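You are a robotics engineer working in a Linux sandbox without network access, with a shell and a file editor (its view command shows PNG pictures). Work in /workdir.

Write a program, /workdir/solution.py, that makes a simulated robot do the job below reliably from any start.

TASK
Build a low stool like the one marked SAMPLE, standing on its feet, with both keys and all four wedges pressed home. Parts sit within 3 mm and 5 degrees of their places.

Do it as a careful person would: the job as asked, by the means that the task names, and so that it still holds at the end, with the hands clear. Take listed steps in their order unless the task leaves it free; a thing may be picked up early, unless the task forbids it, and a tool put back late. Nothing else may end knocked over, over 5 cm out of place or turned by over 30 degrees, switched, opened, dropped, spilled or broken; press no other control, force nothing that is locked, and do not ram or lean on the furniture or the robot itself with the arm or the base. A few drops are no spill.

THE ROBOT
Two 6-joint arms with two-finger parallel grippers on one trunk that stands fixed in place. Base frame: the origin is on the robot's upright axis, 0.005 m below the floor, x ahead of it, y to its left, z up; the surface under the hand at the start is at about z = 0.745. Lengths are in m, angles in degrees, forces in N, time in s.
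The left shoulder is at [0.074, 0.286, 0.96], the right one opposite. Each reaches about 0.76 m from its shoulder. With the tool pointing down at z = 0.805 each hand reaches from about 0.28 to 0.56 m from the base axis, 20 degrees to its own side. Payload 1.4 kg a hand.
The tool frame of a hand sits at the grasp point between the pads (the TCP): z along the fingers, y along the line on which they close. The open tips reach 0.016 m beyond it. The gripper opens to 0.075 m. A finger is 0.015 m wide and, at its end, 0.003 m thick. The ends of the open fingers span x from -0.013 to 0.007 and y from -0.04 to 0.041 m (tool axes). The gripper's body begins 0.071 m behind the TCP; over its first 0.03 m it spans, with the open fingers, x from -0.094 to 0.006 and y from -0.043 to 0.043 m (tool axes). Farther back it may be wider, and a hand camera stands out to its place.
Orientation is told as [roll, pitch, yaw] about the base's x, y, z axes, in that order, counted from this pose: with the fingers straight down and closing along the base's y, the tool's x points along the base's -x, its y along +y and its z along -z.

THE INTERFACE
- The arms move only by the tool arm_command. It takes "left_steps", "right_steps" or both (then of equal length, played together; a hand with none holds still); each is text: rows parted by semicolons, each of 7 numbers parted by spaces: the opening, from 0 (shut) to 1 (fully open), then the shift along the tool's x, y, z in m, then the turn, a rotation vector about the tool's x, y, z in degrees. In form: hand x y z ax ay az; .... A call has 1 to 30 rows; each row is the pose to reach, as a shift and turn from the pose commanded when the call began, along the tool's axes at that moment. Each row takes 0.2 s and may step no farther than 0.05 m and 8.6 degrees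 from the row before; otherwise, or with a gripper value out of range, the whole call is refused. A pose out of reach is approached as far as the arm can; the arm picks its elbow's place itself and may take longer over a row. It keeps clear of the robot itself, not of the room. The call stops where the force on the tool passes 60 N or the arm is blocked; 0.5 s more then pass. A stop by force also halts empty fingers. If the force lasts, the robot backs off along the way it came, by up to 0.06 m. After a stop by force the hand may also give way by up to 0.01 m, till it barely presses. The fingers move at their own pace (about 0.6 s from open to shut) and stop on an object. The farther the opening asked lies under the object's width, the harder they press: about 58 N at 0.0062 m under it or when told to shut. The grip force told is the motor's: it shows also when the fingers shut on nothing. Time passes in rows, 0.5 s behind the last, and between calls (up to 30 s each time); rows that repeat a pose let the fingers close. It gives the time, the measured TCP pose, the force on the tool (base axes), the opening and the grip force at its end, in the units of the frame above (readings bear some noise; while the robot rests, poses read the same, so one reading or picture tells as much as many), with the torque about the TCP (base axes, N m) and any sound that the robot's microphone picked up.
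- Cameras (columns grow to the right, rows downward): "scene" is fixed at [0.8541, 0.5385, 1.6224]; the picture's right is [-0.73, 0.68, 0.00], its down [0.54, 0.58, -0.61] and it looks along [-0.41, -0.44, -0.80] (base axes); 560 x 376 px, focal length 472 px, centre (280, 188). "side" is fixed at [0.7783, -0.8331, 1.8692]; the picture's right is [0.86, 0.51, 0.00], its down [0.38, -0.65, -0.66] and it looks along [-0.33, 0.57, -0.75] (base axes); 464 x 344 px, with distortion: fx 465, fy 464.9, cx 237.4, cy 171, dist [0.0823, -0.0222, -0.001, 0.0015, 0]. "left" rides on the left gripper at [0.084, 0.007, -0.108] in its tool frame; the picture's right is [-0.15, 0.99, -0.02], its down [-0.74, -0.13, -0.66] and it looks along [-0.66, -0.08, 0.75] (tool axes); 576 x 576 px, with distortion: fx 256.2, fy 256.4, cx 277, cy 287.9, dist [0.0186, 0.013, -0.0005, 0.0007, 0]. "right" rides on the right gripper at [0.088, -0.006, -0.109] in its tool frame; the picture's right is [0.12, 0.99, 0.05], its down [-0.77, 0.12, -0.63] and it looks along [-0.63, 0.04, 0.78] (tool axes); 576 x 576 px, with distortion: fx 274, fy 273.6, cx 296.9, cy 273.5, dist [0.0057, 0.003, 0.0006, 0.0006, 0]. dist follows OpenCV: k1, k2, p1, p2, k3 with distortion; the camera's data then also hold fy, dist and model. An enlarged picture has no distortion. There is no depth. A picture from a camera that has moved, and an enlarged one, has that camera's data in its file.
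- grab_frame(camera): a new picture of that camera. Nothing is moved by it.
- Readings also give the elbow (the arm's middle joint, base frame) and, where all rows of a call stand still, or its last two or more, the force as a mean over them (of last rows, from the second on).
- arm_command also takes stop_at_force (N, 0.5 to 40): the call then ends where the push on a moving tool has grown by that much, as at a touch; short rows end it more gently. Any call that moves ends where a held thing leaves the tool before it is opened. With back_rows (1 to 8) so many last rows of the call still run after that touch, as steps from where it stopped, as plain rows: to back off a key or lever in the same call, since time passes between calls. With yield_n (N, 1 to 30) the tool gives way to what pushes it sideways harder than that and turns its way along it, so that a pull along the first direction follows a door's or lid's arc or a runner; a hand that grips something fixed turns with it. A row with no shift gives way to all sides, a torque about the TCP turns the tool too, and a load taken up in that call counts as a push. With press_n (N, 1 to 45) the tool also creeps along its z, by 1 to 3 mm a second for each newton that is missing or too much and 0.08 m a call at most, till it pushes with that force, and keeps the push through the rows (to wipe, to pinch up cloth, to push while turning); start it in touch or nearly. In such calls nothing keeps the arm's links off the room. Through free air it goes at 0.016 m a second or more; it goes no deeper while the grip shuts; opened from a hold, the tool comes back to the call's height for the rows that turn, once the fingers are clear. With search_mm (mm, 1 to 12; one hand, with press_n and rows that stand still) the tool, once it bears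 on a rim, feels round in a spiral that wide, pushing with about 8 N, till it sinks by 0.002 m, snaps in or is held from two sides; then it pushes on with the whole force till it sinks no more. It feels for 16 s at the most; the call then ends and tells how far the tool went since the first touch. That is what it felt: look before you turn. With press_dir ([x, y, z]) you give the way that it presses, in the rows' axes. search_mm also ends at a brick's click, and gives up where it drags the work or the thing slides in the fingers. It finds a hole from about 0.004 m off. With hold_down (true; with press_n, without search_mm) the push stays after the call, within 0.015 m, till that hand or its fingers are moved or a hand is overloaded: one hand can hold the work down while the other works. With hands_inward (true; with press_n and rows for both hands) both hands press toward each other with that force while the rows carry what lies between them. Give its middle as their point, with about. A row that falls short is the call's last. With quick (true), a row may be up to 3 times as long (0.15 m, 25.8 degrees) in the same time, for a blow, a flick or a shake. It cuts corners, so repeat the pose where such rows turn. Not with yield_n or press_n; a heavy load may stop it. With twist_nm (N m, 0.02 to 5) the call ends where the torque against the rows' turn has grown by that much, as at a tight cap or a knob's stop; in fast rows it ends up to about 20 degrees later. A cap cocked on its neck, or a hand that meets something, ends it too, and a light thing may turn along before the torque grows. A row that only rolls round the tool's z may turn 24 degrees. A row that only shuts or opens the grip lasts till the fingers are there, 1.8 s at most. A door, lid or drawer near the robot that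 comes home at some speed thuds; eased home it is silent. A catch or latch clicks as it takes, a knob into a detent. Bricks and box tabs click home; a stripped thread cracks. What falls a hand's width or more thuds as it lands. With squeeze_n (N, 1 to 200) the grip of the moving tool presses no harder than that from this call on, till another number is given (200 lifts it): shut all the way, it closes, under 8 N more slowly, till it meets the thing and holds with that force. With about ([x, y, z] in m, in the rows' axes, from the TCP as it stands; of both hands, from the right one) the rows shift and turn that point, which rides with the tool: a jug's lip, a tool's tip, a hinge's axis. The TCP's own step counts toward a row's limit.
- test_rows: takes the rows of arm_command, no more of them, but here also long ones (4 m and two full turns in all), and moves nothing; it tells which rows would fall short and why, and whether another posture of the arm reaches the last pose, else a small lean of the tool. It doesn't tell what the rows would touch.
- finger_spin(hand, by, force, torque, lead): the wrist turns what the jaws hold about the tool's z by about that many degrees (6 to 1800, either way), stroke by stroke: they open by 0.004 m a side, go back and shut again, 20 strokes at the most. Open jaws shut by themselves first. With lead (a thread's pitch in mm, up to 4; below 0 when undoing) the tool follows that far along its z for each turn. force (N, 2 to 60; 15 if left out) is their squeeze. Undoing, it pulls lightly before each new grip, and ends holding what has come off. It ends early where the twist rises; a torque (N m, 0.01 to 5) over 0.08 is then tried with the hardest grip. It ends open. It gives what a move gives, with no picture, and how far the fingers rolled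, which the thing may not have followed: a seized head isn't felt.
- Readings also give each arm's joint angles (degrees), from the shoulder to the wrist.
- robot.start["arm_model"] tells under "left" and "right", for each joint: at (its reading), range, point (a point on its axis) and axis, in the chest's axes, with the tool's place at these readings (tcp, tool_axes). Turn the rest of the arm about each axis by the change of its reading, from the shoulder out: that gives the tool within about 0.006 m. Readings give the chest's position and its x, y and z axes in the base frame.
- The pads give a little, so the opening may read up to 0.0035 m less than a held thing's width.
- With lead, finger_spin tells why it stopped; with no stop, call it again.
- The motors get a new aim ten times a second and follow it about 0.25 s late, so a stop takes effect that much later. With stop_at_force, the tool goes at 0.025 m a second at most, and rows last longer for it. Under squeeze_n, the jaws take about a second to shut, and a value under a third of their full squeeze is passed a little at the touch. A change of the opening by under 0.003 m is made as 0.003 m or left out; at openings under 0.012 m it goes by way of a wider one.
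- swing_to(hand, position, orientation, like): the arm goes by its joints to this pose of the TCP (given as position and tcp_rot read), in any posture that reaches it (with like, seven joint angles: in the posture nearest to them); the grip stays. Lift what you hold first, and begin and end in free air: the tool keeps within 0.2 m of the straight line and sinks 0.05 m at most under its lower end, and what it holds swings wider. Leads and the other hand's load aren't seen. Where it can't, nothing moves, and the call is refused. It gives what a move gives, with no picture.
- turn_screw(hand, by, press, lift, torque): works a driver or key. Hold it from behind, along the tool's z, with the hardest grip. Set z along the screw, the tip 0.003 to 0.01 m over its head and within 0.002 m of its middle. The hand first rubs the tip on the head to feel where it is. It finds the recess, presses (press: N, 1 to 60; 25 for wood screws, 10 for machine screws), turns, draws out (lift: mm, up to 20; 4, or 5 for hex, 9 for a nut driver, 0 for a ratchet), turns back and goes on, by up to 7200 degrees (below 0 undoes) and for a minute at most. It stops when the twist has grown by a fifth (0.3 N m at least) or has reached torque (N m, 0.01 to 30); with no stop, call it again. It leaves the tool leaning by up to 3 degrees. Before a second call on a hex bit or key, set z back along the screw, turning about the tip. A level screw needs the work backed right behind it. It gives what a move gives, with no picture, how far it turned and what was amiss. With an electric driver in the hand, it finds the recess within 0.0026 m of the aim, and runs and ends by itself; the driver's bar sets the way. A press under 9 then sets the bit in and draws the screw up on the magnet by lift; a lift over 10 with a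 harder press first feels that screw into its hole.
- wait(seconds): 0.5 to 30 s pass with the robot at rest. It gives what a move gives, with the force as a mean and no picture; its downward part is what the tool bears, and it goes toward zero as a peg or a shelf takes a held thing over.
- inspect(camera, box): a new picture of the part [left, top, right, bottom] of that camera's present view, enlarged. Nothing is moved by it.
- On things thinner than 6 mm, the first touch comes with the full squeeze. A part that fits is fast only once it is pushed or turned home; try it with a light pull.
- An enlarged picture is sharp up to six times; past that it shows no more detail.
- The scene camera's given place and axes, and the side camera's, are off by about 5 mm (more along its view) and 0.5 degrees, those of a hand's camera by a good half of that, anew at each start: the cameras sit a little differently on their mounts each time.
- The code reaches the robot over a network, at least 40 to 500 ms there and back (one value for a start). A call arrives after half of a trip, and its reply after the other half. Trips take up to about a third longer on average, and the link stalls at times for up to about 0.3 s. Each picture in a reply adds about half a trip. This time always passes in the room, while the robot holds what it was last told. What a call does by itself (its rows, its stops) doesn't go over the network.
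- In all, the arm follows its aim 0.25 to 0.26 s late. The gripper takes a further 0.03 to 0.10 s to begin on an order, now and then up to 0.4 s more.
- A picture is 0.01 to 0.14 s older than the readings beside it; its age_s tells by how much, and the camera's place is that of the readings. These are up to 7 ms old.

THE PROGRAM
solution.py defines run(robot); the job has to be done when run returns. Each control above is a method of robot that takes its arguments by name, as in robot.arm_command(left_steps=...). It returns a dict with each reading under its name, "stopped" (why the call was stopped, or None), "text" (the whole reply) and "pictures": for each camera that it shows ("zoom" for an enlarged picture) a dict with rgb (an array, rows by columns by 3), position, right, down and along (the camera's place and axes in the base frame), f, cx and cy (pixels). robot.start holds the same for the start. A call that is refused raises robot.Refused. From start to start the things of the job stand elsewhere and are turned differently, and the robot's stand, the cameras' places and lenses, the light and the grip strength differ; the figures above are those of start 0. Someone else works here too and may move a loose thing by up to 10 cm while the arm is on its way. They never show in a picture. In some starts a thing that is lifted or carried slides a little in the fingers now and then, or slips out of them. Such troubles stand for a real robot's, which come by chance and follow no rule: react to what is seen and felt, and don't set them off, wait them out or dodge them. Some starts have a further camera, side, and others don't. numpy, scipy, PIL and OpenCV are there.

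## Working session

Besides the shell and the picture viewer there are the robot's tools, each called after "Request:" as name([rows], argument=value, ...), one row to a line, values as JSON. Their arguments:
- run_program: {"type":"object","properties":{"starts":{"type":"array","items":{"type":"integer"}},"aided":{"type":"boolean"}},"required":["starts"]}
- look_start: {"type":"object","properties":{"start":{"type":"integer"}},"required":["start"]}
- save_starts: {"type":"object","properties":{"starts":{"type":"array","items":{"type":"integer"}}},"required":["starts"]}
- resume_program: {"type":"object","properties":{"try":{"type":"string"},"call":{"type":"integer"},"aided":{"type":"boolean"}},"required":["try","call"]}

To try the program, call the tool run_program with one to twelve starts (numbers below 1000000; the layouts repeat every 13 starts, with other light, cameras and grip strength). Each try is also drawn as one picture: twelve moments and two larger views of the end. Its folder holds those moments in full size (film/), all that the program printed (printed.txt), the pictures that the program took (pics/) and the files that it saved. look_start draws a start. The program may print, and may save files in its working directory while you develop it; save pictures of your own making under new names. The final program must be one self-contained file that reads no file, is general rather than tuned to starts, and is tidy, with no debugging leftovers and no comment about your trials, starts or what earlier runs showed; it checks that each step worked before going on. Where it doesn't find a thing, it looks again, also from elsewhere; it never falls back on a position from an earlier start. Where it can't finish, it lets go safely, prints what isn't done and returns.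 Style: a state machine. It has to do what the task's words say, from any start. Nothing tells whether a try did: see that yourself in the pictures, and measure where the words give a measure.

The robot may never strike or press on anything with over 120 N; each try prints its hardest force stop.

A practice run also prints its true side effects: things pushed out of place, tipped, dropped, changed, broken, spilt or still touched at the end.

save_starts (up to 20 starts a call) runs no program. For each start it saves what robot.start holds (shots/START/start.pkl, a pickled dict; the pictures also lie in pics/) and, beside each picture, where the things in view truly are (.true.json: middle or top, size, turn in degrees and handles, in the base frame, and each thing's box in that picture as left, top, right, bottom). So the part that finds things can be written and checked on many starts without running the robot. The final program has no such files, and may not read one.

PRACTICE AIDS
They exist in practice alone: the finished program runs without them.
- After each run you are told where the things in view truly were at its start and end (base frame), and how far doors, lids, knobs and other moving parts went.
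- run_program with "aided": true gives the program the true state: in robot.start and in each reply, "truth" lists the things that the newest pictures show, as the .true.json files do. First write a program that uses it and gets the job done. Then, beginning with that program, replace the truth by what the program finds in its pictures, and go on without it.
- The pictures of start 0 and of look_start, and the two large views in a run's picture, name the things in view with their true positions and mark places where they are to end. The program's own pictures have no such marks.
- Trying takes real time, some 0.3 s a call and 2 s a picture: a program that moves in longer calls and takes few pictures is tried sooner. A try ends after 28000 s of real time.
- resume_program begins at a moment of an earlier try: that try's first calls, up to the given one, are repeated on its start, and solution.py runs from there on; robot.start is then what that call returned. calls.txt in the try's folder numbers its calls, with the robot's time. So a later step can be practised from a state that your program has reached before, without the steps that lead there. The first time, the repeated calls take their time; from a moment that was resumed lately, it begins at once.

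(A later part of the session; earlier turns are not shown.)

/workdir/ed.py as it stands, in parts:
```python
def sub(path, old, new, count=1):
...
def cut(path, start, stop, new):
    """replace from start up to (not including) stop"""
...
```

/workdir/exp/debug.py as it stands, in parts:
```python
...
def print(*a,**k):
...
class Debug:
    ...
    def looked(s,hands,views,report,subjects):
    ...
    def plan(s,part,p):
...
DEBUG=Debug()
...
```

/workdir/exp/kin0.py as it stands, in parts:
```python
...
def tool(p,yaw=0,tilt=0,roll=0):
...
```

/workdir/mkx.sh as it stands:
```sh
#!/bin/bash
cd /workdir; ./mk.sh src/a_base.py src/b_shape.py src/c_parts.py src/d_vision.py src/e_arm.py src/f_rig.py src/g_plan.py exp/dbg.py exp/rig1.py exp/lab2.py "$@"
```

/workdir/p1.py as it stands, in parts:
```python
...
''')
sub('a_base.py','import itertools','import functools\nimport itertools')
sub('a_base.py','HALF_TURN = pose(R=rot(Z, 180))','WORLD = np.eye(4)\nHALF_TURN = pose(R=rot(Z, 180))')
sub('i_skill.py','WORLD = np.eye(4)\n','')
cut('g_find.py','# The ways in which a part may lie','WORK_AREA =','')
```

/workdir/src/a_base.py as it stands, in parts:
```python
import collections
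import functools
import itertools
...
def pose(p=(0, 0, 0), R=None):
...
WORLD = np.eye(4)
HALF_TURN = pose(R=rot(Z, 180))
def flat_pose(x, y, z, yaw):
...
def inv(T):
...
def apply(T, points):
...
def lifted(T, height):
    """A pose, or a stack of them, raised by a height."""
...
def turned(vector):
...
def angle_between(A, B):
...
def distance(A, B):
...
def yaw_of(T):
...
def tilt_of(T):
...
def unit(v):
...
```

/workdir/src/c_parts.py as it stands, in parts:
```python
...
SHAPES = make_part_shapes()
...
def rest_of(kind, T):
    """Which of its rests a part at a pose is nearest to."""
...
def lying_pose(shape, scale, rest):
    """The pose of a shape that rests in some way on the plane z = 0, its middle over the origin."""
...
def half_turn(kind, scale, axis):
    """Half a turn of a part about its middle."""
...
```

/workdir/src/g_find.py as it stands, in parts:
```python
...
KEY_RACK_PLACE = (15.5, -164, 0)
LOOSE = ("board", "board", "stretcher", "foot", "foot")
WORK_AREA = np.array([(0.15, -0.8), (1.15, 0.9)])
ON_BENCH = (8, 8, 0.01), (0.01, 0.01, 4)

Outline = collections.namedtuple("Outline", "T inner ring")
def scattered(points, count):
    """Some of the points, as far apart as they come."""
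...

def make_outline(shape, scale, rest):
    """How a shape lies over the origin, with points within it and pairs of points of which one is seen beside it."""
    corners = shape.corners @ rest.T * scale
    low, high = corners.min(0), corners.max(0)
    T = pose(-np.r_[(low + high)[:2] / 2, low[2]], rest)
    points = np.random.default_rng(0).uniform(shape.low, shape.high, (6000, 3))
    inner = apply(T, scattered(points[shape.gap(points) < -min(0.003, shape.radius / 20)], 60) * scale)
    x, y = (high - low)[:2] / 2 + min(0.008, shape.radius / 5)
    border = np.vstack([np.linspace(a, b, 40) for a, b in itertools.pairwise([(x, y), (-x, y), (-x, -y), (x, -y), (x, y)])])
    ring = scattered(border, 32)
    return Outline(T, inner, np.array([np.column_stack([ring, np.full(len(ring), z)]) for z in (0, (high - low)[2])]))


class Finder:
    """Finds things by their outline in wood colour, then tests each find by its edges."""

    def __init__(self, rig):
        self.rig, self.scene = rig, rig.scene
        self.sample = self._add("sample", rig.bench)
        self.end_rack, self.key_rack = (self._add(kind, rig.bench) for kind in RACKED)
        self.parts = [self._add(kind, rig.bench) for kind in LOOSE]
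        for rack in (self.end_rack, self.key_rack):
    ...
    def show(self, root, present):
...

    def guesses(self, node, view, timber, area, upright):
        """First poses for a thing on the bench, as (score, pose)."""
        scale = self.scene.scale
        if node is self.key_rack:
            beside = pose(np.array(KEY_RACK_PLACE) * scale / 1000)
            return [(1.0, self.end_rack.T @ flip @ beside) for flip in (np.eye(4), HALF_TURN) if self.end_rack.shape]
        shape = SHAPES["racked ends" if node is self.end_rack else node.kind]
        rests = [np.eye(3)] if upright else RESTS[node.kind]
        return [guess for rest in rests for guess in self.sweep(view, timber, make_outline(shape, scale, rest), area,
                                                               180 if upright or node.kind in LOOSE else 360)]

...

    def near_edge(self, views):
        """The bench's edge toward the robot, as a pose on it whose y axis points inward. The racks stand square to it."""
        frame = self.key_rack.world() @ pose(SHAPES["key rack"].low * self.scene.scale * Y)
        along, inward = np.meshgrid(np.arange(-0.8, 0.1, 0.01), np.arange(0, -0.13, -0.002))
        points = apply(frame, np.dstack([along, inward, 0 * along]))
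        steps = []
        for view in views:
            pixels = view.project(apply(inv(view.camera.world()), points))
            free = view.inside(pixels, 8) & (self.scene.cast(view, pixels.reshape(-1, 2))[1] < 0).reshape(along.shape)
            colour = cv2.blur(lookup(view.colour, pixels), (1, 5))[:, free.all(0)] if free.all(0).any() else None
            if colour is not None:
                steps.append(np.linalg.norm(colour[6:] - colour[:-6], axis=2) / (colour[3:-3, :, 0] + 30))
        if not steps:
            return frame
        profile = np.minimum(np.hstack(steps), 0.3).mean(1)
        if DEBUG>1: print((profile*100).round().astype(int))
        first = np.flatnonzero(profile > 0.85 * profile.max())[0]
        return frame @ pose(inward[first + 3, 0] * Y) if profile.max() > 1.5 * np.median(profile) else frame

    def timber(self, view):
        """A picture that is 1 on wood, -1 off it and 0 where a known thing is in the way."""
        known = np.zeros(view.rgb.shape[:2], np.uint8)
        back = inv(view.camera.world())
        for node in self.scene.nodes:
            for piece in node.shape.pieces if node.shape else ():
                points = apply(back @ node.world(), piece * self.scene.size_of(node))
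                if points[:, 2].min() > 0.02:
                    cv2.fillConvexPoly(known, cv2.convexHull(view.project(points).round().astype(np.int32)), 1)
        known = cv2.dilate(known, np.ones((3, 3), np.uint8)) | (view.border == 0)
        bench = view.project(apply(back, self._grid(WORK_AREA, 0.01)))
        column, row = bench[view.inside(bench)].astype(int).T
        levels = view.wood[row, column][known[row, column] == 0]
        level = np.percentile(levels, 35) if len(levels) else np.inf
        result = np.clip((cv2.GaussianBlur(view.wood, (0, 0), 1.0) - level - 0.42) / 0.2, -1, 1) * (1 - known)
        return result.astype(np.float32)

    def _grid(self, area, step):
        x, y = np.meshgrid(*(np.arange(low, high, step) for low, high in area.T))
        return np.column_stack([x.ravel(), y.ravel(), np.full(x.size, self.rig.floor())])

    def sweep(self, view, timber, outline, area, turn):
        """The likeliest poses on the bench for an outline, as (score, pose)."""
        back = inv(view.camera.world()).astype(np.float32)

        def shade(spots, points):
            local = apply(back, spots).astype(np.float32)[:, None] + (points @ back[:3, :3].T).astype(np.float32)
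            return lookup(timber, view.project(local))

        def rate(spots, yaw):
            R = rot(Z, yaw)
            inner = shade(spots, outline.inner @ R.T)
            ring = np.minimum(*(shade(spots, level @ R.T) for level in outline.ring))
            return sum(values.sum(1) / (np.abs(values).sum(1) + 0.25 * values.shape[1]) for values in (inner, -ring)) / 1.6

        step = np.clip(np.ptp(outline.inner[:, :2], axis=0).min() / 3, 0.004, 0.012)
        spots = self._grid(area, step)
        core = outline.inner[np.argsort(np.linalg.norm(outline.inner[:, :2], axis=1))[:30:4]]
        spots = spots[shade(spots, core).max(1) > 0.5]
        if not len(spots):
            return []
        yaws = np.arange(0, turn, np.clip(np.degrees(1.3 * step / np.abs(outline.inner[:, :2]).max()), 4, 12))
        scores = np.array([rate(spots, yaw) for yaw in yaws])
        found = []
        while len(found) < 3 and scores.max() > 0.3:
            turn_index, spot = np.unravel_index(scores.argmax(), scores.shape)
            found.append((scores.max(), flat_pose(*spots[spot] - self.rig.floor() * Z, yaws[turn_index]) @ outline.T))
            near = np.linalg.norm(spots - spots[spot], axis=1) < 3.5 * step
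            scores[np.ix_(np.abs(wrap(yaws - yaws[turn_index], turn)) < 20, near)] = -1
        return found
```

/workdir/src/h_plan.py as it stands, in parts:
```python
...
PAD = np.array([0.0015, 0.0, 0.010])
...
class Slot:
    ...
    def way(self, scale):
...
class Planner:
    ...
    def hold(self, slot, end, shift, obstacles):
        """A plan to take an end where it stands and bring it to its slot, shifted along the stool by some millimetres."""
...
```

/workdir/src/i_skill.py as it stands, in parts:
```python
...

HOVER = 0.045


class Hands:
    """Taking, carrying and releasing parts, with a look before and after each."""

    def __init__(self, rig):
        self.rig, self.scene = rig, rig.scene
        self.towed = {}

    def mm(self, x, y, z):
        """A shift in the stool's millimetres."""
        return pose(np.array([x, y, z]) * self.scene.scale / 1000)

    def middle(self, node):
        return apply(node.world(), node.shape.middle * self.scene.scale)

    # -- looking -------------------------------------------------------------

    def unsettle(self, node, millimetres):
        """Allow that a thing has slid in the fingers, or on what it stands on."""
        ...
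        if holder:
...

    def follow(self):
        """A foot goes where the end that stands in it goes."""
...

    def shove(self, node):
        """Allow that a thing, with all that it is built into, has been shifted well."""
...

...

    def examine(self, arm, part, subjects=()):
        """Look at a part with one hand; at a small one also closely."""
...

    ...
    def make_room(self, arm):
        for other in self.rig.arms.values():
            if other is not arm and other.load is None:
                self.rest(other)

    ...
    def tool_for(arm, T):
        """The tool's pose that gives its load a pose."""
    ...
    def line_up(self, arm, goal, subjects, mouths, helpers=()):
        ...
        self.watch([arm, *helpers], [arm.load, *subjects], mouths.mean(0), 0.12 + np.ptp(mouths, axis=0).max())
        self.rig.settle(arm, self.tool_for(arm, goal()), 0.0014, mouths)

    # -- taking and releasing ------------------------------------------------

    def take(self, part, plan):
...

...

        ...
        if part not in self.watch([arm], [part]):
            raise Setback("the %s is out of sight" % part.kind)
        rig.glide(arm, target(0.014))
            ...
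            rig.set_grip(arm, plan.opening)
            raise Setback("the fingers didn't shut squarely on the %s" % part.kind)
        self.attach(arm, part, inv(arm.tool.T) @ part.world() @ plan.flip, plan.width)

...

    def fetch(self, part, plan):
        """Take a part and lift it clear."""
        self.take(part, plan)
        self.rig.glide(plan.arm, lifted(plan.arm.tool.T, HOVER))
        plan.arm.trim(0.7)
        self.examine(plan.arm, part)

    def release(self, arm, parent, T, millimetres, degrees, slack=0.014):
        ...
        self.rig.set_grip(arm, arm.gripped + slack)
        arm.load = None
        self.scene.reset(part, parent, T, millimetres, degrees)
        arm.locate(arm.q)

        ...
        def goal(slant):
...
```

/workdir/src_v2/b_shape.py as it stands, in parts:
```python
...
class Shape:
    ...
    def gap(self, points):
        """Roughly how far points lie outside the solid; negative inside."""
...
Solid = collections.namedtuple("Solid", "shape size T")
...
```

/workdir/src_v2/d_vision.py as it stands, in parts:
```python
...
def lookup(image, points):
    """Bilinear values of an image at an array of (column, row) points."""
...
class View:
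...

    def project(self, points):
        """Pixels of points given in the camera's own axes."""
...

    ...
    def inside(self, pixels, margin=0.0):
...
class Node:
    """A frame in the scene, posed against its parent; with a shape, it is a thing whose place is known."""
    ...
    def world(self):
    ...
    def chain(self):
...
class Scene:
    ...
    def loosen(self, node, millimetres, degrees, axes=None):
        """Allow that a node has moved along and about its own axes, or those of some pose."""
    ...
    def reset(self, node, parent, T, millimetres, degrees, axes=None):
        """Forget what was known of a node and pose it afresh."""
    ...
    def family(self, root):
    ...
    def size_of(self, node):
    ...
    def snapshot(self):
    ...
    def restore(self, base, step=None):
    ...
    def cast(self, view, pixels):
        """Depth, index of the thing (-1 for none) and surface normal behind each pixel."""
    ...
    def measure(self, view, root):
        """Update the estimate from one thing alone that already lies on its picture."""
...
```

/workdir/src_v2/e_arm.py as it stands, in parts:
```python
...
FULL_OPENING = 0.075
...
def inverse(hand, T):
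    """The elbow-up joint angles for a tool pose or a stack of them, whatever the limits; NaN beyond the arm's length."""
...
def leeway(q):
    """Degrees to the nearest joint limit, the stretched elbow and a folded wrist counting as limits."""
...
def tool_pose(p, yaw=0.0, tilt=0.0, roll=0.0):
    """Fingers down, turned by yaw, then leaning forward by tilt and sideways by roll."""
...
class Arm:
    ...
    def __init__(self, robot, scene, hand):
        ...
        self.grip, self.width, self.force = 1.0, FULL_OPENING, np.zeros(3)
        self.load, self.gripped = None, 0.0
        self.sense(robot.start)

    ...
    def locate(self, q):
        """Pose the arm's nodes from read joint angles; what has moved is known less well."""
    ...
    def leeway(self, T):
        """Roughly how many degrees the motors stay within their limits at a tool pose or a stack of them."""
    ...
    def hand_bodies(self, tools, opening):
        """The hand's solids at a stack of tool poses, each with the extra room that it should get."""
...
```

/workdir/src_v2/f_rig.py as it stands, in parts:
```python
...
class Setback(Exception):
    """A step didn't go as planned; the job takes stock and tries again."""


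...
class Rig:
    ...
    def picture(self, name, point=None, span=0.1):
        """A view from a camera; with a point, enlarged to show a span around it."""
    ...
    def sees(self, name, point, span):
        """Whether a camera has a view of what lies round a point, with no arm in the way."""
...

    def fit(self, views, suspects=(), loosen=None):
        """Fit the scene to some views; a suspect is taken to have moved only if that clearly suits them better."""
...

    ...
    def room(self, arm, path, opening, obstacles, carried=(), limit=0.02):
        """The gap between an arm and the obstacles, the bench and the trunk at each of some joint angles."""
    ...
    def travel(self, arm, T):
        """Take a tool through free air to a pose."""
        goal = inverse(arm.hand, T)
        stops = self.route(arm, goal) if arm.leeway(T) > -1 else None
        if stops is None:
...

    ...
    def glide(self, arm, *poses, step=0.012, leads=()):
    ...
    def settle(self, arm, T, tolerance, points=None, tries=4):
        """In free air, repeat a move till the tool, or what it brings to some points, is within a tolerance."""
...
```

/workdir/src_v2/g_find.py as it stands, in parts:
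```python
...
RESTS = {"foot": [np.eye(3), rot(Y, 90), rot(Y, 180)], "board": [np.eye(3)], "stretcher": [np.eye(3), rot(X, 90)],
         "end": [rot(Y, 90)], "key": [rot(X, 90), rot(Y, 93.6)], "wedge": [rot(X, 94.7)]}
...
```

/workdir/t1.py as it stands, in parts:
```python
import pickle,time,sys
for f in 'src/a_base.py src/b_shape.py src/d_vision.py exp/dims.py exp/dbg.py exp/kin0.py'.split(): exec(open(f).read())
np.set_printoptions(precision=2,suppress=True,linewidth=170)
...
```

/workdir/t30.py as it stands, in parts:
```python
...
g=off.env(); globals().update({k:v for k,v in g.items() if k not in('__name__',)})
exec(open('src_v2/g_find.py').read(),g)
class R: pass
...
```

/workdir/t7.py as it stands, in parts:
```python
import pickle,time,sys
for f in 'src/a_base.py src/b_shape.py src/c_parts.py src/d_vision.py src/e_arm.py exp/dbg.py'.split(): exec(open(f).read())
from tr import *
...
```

```bash
cd /workdir && cat > p2.py <<'EOF'
from ed import *
# ---------------- vision
sub('d_vision.py','''    def project(self, points):''','''    def frozen(self):
        """The same picture, its camera staying where it is now."""
        view = copy.copy(self)
        view.camera, view._slopes = Node(self.camera.kind, None, self.camera.world()), {}
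        return view

    def project(self, points):''')
sub('a_base.py','import functools','import copy\nimport functools')
# ---------------- finder
sub('g_find.py','''LOOSE = ("board", "board", "stretcher", "foot", "foot")
''','''LOOSE = ("board", "board", "stretcher", "foot", "foot")
PINS = ("key", "wedge")
''')
cut('g_find.py','def make_outline','class Finder:','''def inner_points(shape, count):
    points = np.random.default_rng(0).uniform(shape.low, shape.high, (6000, 3))
    return scattered(points[shape.gap(points) < -min(0.003, shape.radius / 40)], count)


def make_outline(shape, scale):
    """How a shape stands over the origin, with points within it and pairs of points of which one is seen beside it."""
    T, (width, length, height) = lying_pose(shape, scale, np.eye(3)), (shape.high - shape.low) * scale
    x, y = width / 2 + 0.008, length / 2 + 0.008
    border = np.vstack([np.linspace(a, b, 40) for a, b in itertools.pairwise([(x, y), (-x, y), (-x, -y), (x, -y), (x, y)])])
    ring = scattered(border, 32)
    return Outline(T, apply(T, inner_points(shape, 60) * scale),
                   np.array([np.column_stack([ring, np.full(len(ring), z)]) for z in (0, height)]))


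''')
cut('g_find.py','    def guesses(','    def near_edge','''    def missing(self):
        return [node for node in (self.sample, self.end_rack, self.key_rack, *self.parts) if node.shape is None]

    def guesses(self, node, view, timber):
        """First poses for a thing that stands on the bench, as (score, pose)."""
        scale = self.scene.scale
        if node is self.key_rack:
            beside = pose(np.array(KEY_RACK_PLACE) * scale / 1000)
            return [(1.0, self.end_rack.T @ flip @ beside) for flip in (np.eye(4), HALF_TURN) if self.end_rack.shape]
        return self.sweep(view, timber, make_outline(SHAPES["racked ends" if node is self.end_rack else node.kind], scale))

    def trial(self, views, node, T, spread):
        """How well a thing fits some views from a first pose on, and the scene's poses with it."""
        scene = self.scene
        before, cov, parent = scene.snapshot(), scene.cov.copy(), node.parent
        scene.reset(node, self.rig.bench, T, *spread, WORLD)
        self.show(node, True)
        report = scene.fit(views)
        shares, weights = np.array([report.get(member, (0, 0)) for member in scene.family(node)]).T
        after = scene.snapshot()
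        self.show(node, False)
        scene.restore(before)
        scene.cov, node.parent = cov, parent
        return shares @ np.sqrt(weights) / (np.sqrt(weights).sum() + 1), after

    def find(self, view):
        """Look in a view for the missing things that stand on the bench, and pose those that are found."""
        for group in ([self.sample], [self.end_rack], [self.key_rack], self.parts[:len(LOOSE)]):
            while self.find_one({node.kind: node for node in group if node.shape is None}.values(), view):
                pass

    def find_one(self, nodes, view):
        if not nodes:
            return False
        timber = self.timber(view)
        guesses = [(*guess, node) for node in nodes for guess in self.guesses(node, view, timber)]
        best = (0.5, None, None)
        for _, T, node in sorted(guesses, key=lambda guess: -guess[0])[:6]:
            best = max(best, (*self.trial([view], node, T, ON_BENCH), node), key=lambda option: option[0])
            if DEBUG>1: print('   ',node.kind,round(_,2),T[:2,3].round(3),round(yaw_of(T)),'best',round(best[0],2))
            if best[0] > 0.7:
                break
        _, poses, node = best
        if node:
            self.scene.restore(poses)
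            self.scene.reset(node, self.rig.bench, node.T, (80, 80, 0.01), (0.01, 0.01, 20), WORLD)
            self.show(node, True)
            self.scene.measure(view, node)
            self.scene.loosen(node, (1.5, 1.5, 0), (0, 0, 1), WORLD)
        return node is not None

    def stray_wood(self, view, kind):
        """Places on the bench where a view shows wood that no known thing accounts for, as (area, point)."""
        mask = cv2.morphologyEx(np.uint8(self.timber(view, kind in PINS) > 0.3), cv2.MORPH_OPEN, np.ones((3, 3), np.uint8))
        _, _, stats, centres = cv2.connectedComponentsWithStats(mask)
        camera = view.camera.world()
        rays = view.rays(centres[1:]) @ camera[:3, :3].T
        depths = (self.rig.floor() + 0.015 - camera[2, 3]) / np.minimum(rays[:, 2], -0.01)
        points, areas = camera[:3, 3] + depths[:, None] * rays, stats[1:, cv2.CC_STAT_AREA] * (depths / view.focal[0]) ** 2
        return [(area, point) for area, point in zip(areas, points)
                if area > 0.25 * SHAPES[kind].radius * min(SHAPES[kind].radius, 0.03)
                and np.all((WORK_AREA[0] < point[:2]) & (point[:2] < WORK_AREA[1]))]

    def tumble(self, kind, views, point):
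        """Poses near a point, turned in any way, at which a part lies within the stray wood of all views; best first."""
        shape, scale, floor, random = SHAPES[kind], self.scene.scale, self.rig.floor(), np.random.default_rng(0)
        cloud, radius = (inner_points(shape, 48) - shape.middle) * scale, shape.radius * scale
        timbers = [self.timber(view, kind in PINS) for view in views]

        def shade(points):
            return np.mean([lookup(timber, view.project(apply(inv(view.camera.world()), points)))
                            for view, timber in zip(views, timbers)], axis=0)

        def rate(places, turns):
            points = cloud @ turns.transpose(0, 2, 1) + places[:, None]
            return shade(points).mean(1) - 20 * np.maximum(floor - points[..., 2].min(1), 0)

        places = random.uniform(-0.06, 0.06, (40000, 3)) + (*point[:2], max(point[2] - 0.04, floor + 0.06))
        places = random.choice(places[np.argsort(-shade(places[:, None])[:, 0])[:200]], 20000)
        turns = Rotation.from_quat(random.normal(size=(len(places), 4))).as_matrix()
        best = np.argsort(-rate(places, turns))[:60]
        places, turns = places[best], turns[best]
        for stride in np.geomspace(0.3, 0.015, 40):
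            steps = stride * random.normal(size=(len(places), 20, 6)) * (np.arange(20) > 0)[:, None]
            places = (places[:, None] + 0.5 * radius * steps[..., :3]).reshape(-1, 3)
            turns = np.repeat(turns, 20, axis=0) @ turned(steps[..., 3:].reshape(-1, 3) * (0.5 + np.ptp(cloud, axis=0) / radius))
            scores = rate(places, turns).reshape(-1, 20)
            best = scores.argmax(1) + 20 * np.arange(len(scores))
            places, turns = places[best], turns[best]
        found = []
        for index in np.argsort(-scores.max(1)):
            T = pose(places[index] - floor * Z, turns[index]) @ pose(-shape.middle * scale)
            for twin in (plainest(kind, scale, twin) for twin in (T, T @ half_turn(kind, scale, Y))):
                if scores[index].max() > 0.15 and all(distance(twin, U) > radius / 4 or angle_between(twin, U) > 25 for U in found):
                    found.append(twin)
                    if DEBUG>1: print('    tumble %.2f'%scores[index].max(),places[index]*1000,twin[2,:3]*100)
        return found

    def find_fallen(self, part, outlines, views, point):
        """Look for a part near a point, however it lies: by its outline in some views and its edges in the present ones."""
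        scale, kind = self.scene.scale, part.kind
        starts = [(inv(self.rig.bench.T) @ part.world(), ASKEW)]
        for T in self.tumble(kind, outlines, point)[:6]:
            lie = lying_pose(SHAPES[kind], scale, RESTS[kind][rest_of(kind, T)])
            upright = T @ inv(lie)
            if tilt_of(upright) < 25 and upright[2, 3] < 0.006:
                starts.append((flat_pose(*upright[:2, 3], 0, yaw_of(upright)) @ lie, FLAT))
            starts.append((T, ASKEW))
        best = (0.55, None, None)
        for T, spread in starts:
            share, poses = self.trial(views, part, T, spread)
            if DEBUG: print('    trial',spread is FLAT,'%.2f'%share,T[:3,3]*1000,poses[0][self.scene.nodes.index(part)][2,:3]*100)
            best = max(best, (share + 0.03 * (spread is FLAT), poses, spread), key=lambda option: option[0])
            if best[0] > 0.85:
                break
        _, poses, spread = best
        if poses:
            self.scene.restore(poses)
            self.scene.reset(part, self.rig.bench, part.T, *spread, WORLD)
            self.show(part, True)

''')
cut('g_find.py','    def timber(self, view):','    def _grid(','''    def timber(self, view, dark=False):
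        """A picture that is 1 on pale wood, or on dark, -1 off it and 0 where a known thing is in the way."""
        known = np.zeros(view.rgb.shape[:2], np.uint8)
        back = inv(view.camera.world())
        for node in self.scene.nodes:
            for piece in node.shape.pieces if node.shape and not (dark and node.stuff == "rack") else ():
                points = apply(back @ node.world(), piece * self.scene.size_of(node))
                if points[:, 2].min() > 0.02:
                    cv2.fillConvexPoly(known, cv2.convexHull(view.project(points).round().astype(np.int32)), 1)
        rim = 2 * math.ceil(view.focal[0] / 500) + 1
        known = cv2.dilate(known, np.ones((rim, rim), np.uint8)) | (view.border == 0)
        rgb = cv2.GaussianBlur(view.rgb.astype(np.float32), (0, 0), 1.0) + 6
        woodiness = 2.2 * np.log(rgb[..., 0] / rgb[..., 1]) if dark else cv2.GaussianBlur(view.wood, (0, 0), 1.0)
        bench = view.project(apply(back, self._grid(0.01)))
        column, row = bench[view.inside(bench)].astype(int).T
        levels = woodiness[row, column][known[row, column] == 0]
        level = np.percentile(levels, 20 if dark else 35) if len(levels) else np.inf
        return np.float32(np.clip((woodiness - level - 0.42) / (0.12 if dark else 0.2), -1, 1) * (1 - known))

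''')
sub('g_find.py','''    def _grid(self, area, step):
        x, y = np.meshgrid(*(np.arange(low, high, step) for low, high in area.T))''','''    def _grid(self, step):
        x, y = np.meshgrid(*(np.arange(low, high, step) for low, high in WORK_AREA.T))''')
sub('g_find.py','def sweep(self, view, timber, outline, area, turn):','def sweep(self, view, timber, outline):')
sub('g_find.py','self._grid(area, step)','self._grid(step)')
sub('g_find.py','np.arange(0, turn, np.clip','np.arange(0, 180, np.clip')
sub('g_find.py','yaws[turn_index], turn)) < 20','yaws[turn_index], 180)) < 20')
sub('g_find.py','''ON_BENCH = (8, 8, 0.01), (0.01, 0.01, 4)
''','''# How far first poses may be off, in millimetres and degrees.
ON_BENCH = (8, 8, 0.01), (0.01, 0.01, 4)
FLAT = (3, 3, 0.01), (0.01, 0.01, 4)
ASKEW = 3, 6
''')
# ---------------- rig
sub('f_rig.py','''    """A step didn't go as planned; the job takes stock and tries again."""
''','''    """A step didn't go as planned, perhaps because some thing isn't where it was; the job takes stock and tries again."""

    def __init__(self, text, thing=None):
        super().__init__(text)
        self.thing = thing
''')
sub('f_rig.py','''    def fit(self, views, suspects=(), loosen=None):''','''    def vantages(self, point, span, count):
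        """Free hands with poses above all things, from which they see round a point in directions far apart."""
        things, around = self.things(), point + span / 5 * np.vstack([np.eye(3), -np.eye(3)[:2], np.zeros(3)])
        options = []
        for arm in self.free_arms():
            draws = self.random.uniform((-0.3, -0.3, -180, -20), (0.3, 0.3, 180, 70), (1500, 4))
            tools = np.array([tool_pose((*point[:2] + (x, y), self.floor() + 0.22), yaw, tilt) for x, y, yaw, tilt in draws])
            for T in tools[arm.leeway(tools) > 8]:
                camera = T @ arm.camera.T
                sight = point - camera[:3, 3]
                if unit(sight) @ camera[:3, 2] > 0.8 and self.room(arm, [inverse(arm.hand, T)], FULL_OPENING, things)[0] > 0.015:
                    own = [Solid(shape, size, poses[0]) for (shape, size, poses), _ in arm.hand_bodies(T[None], FULL_OPENING)]
                    depths = np.min([shape.cast(apply(inv(U), camera[:3, 3]) / size, (around - camera[:3, 3]) @ U[:3, :3] / size)[0]
                                     for shape, size, U in things + own], axis=0)
                    options.append((np.mean(depths > 0.95) - np.linalg.norm(sight), arm, T, unit(sight)))
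        chosen = []
        while options and len(chosen) < count:
            chosen.append(max(options, key=lambda option: option[0] + min([np.linalg.norm(option[3] - other[3]) for other in chosen] + [0.8])))
        return [(arm, T) for _, arm, T, _ in chosen]

    def fit(self, views, suspects=(), loosen=None):''')
sub('f_rig.py','''    # -- looking -------------------------------------------------------------
''','''    def free_arms(self):
        return [arm for arm in self.arms.values() if arm.load is None]

    # -- looking -------------------------------------------------------------
''')
sub('f_rig.py','''        goal = inverse(arm.hand, T)
        stops = self.route''','''        goal, arm.way_out = inverse(arm.hand, T), None
        stops = self.route''')
sub('e_arm.py','self.load, self.gripped = None, 0.0','self.load, self.gripped, self.way_out = None, 0.0, None')
# ---------------- skills
cut('i_skill.py','    def shove(self, node):','    def examine(','''    def shove(self, node, millimetres):
        """Allow that a thing, with all that it is built into, has been shifted well."""
        root = next(link for link in node.chain() if link.parent.parent is None)
        self.unsettle(root, millimetres)
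        if root is not node:
            self.scene.loosen(node, 1.5, 1.5)

    def pictures(self, arms, point=None, span=0.15):
        """Views from some hands, and close ones round a point from all cameras that see it."""
        rig = self.rig
        views = [rig.picture(arm.hand) for arm in arms]
        if point is not None:
            views += [rig.picture(name, point, span) for name, camera in rig.cameras.items()
                      if distance(camera.world(), pose(point)) > 1.1 * span and rig.sees(name, point, span)]
        return views

    def compare(self, views, subjects=(), shift=6):
        """Fit the scene to some views, in which the subjects may have shifted by some millimetres."""
        self.follow()
        report = self.rig.fit(views, subjects, lambda node: self.shove(node, shift))
        if DEBUG: DEBUG.looked(self, views, report, subjects)
        return report

    def watch(self, arms, subjects=(), point=None, span=0.15, shift=6):
        """Look with some hands, and closely round a point; the subjects must show about where expected."""
        report = self.compare(self.pictures(arms, point, span), subjects, shift)
        for node in subjects:
            if is_amiss(report, node):
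                raise Setback("the %s isn't where it should be" % node.kind, node)
        return report

    def look_round(self, point, span, count=3):
        """Go to places from which the free hands see a point, the best one last, and yield the views at each."""
        for arm, T in self.rig.vantages(point, span, count)[::-1]:
            self.make_room(arm)
            arm.grip = 1.0
            self.rig.travel(arm, T)
            yield self.pictures([arm], point, span)

''')
sub('i_skill.py','''HOVER = 0.045

''','''HOVER = 0.045


def is_amiss(report, node):
    """Whether a fit's report says that a thing doesn't show where it should."""
    share, weight = report.get(node, (1, 0))
    return (share * weight + 3) / (weight + 3) < 0.5

''')
sub('i_skill.py','''        for other in self.rig.arms.values():
            if other is not arm and other.load is None:''','''        for other in self.rig.free_arms():
            if other is not arm:''')
sub('i_skill.py','''        self.rig.settle(arm, self.tool_for(arm, goal()), 0.0014, mouths)
''','''        self.rig.settle(arm, self.tool_for(arm, goal()), 0.0014, mouths)
        arm.way_out = arm.tool.T
''')
sub('i_skill.py','''raise Setback("the %s is out of sight" % part.kind)''','''raise Setback("the %s is out of sight" % part.kind, part)''')
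cut('i_skill.py','''            raise Setback("the fingers didn't shut squarely''','    def fetch(','''            raise Setback("the fingers didn't shut squarely on the %s" % part.kind, part)
        self.attach(part, plan)

    def attach(self, part, plan):
        """The pads square and centre the part that they hold."""
        arm = plan.arm
        T = inv(arm.tool.T) @ part.world() @ plan.flip
        axis = np.abs(T[1, :3]).argmax()
        R = turned(np.cross(T[:3, axis] * np.sign(T[1, axis]), Y)) @ T[:3, :3]
        pinched = apply(inv(T), PAD)
        pinched[axis] = apply(plan.grasp, PAD)[axis]
        self.scene.reset(part, arm.tool, pose(PAD - R @ pinched, R), (1.2, 0.5, 1.2), (0.4, 2, 0.4), arm.tool.T)
        arm.load, arm.gripped = part, plan.width
        arm.locate(arm.q)

''')
sub('i_skill.py','''        self.rig.glide(plan.arm, lifted(plan.arm.tool.T, HOVER))
''','''        plan.arm.way_out = lifted(plan.arm.tool.T, HOVER)
        self.rig.glide(plan.arm, plan.arm.way_out)
''')
sub('i_skill.py','''        arm.load = None
        self.scene.reset(part, parent''','''        arm.load = arm.way_out = None
        self.scene.reset(part, parent''')
EOF
python3 p2.py
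```

```text
(no output)
```

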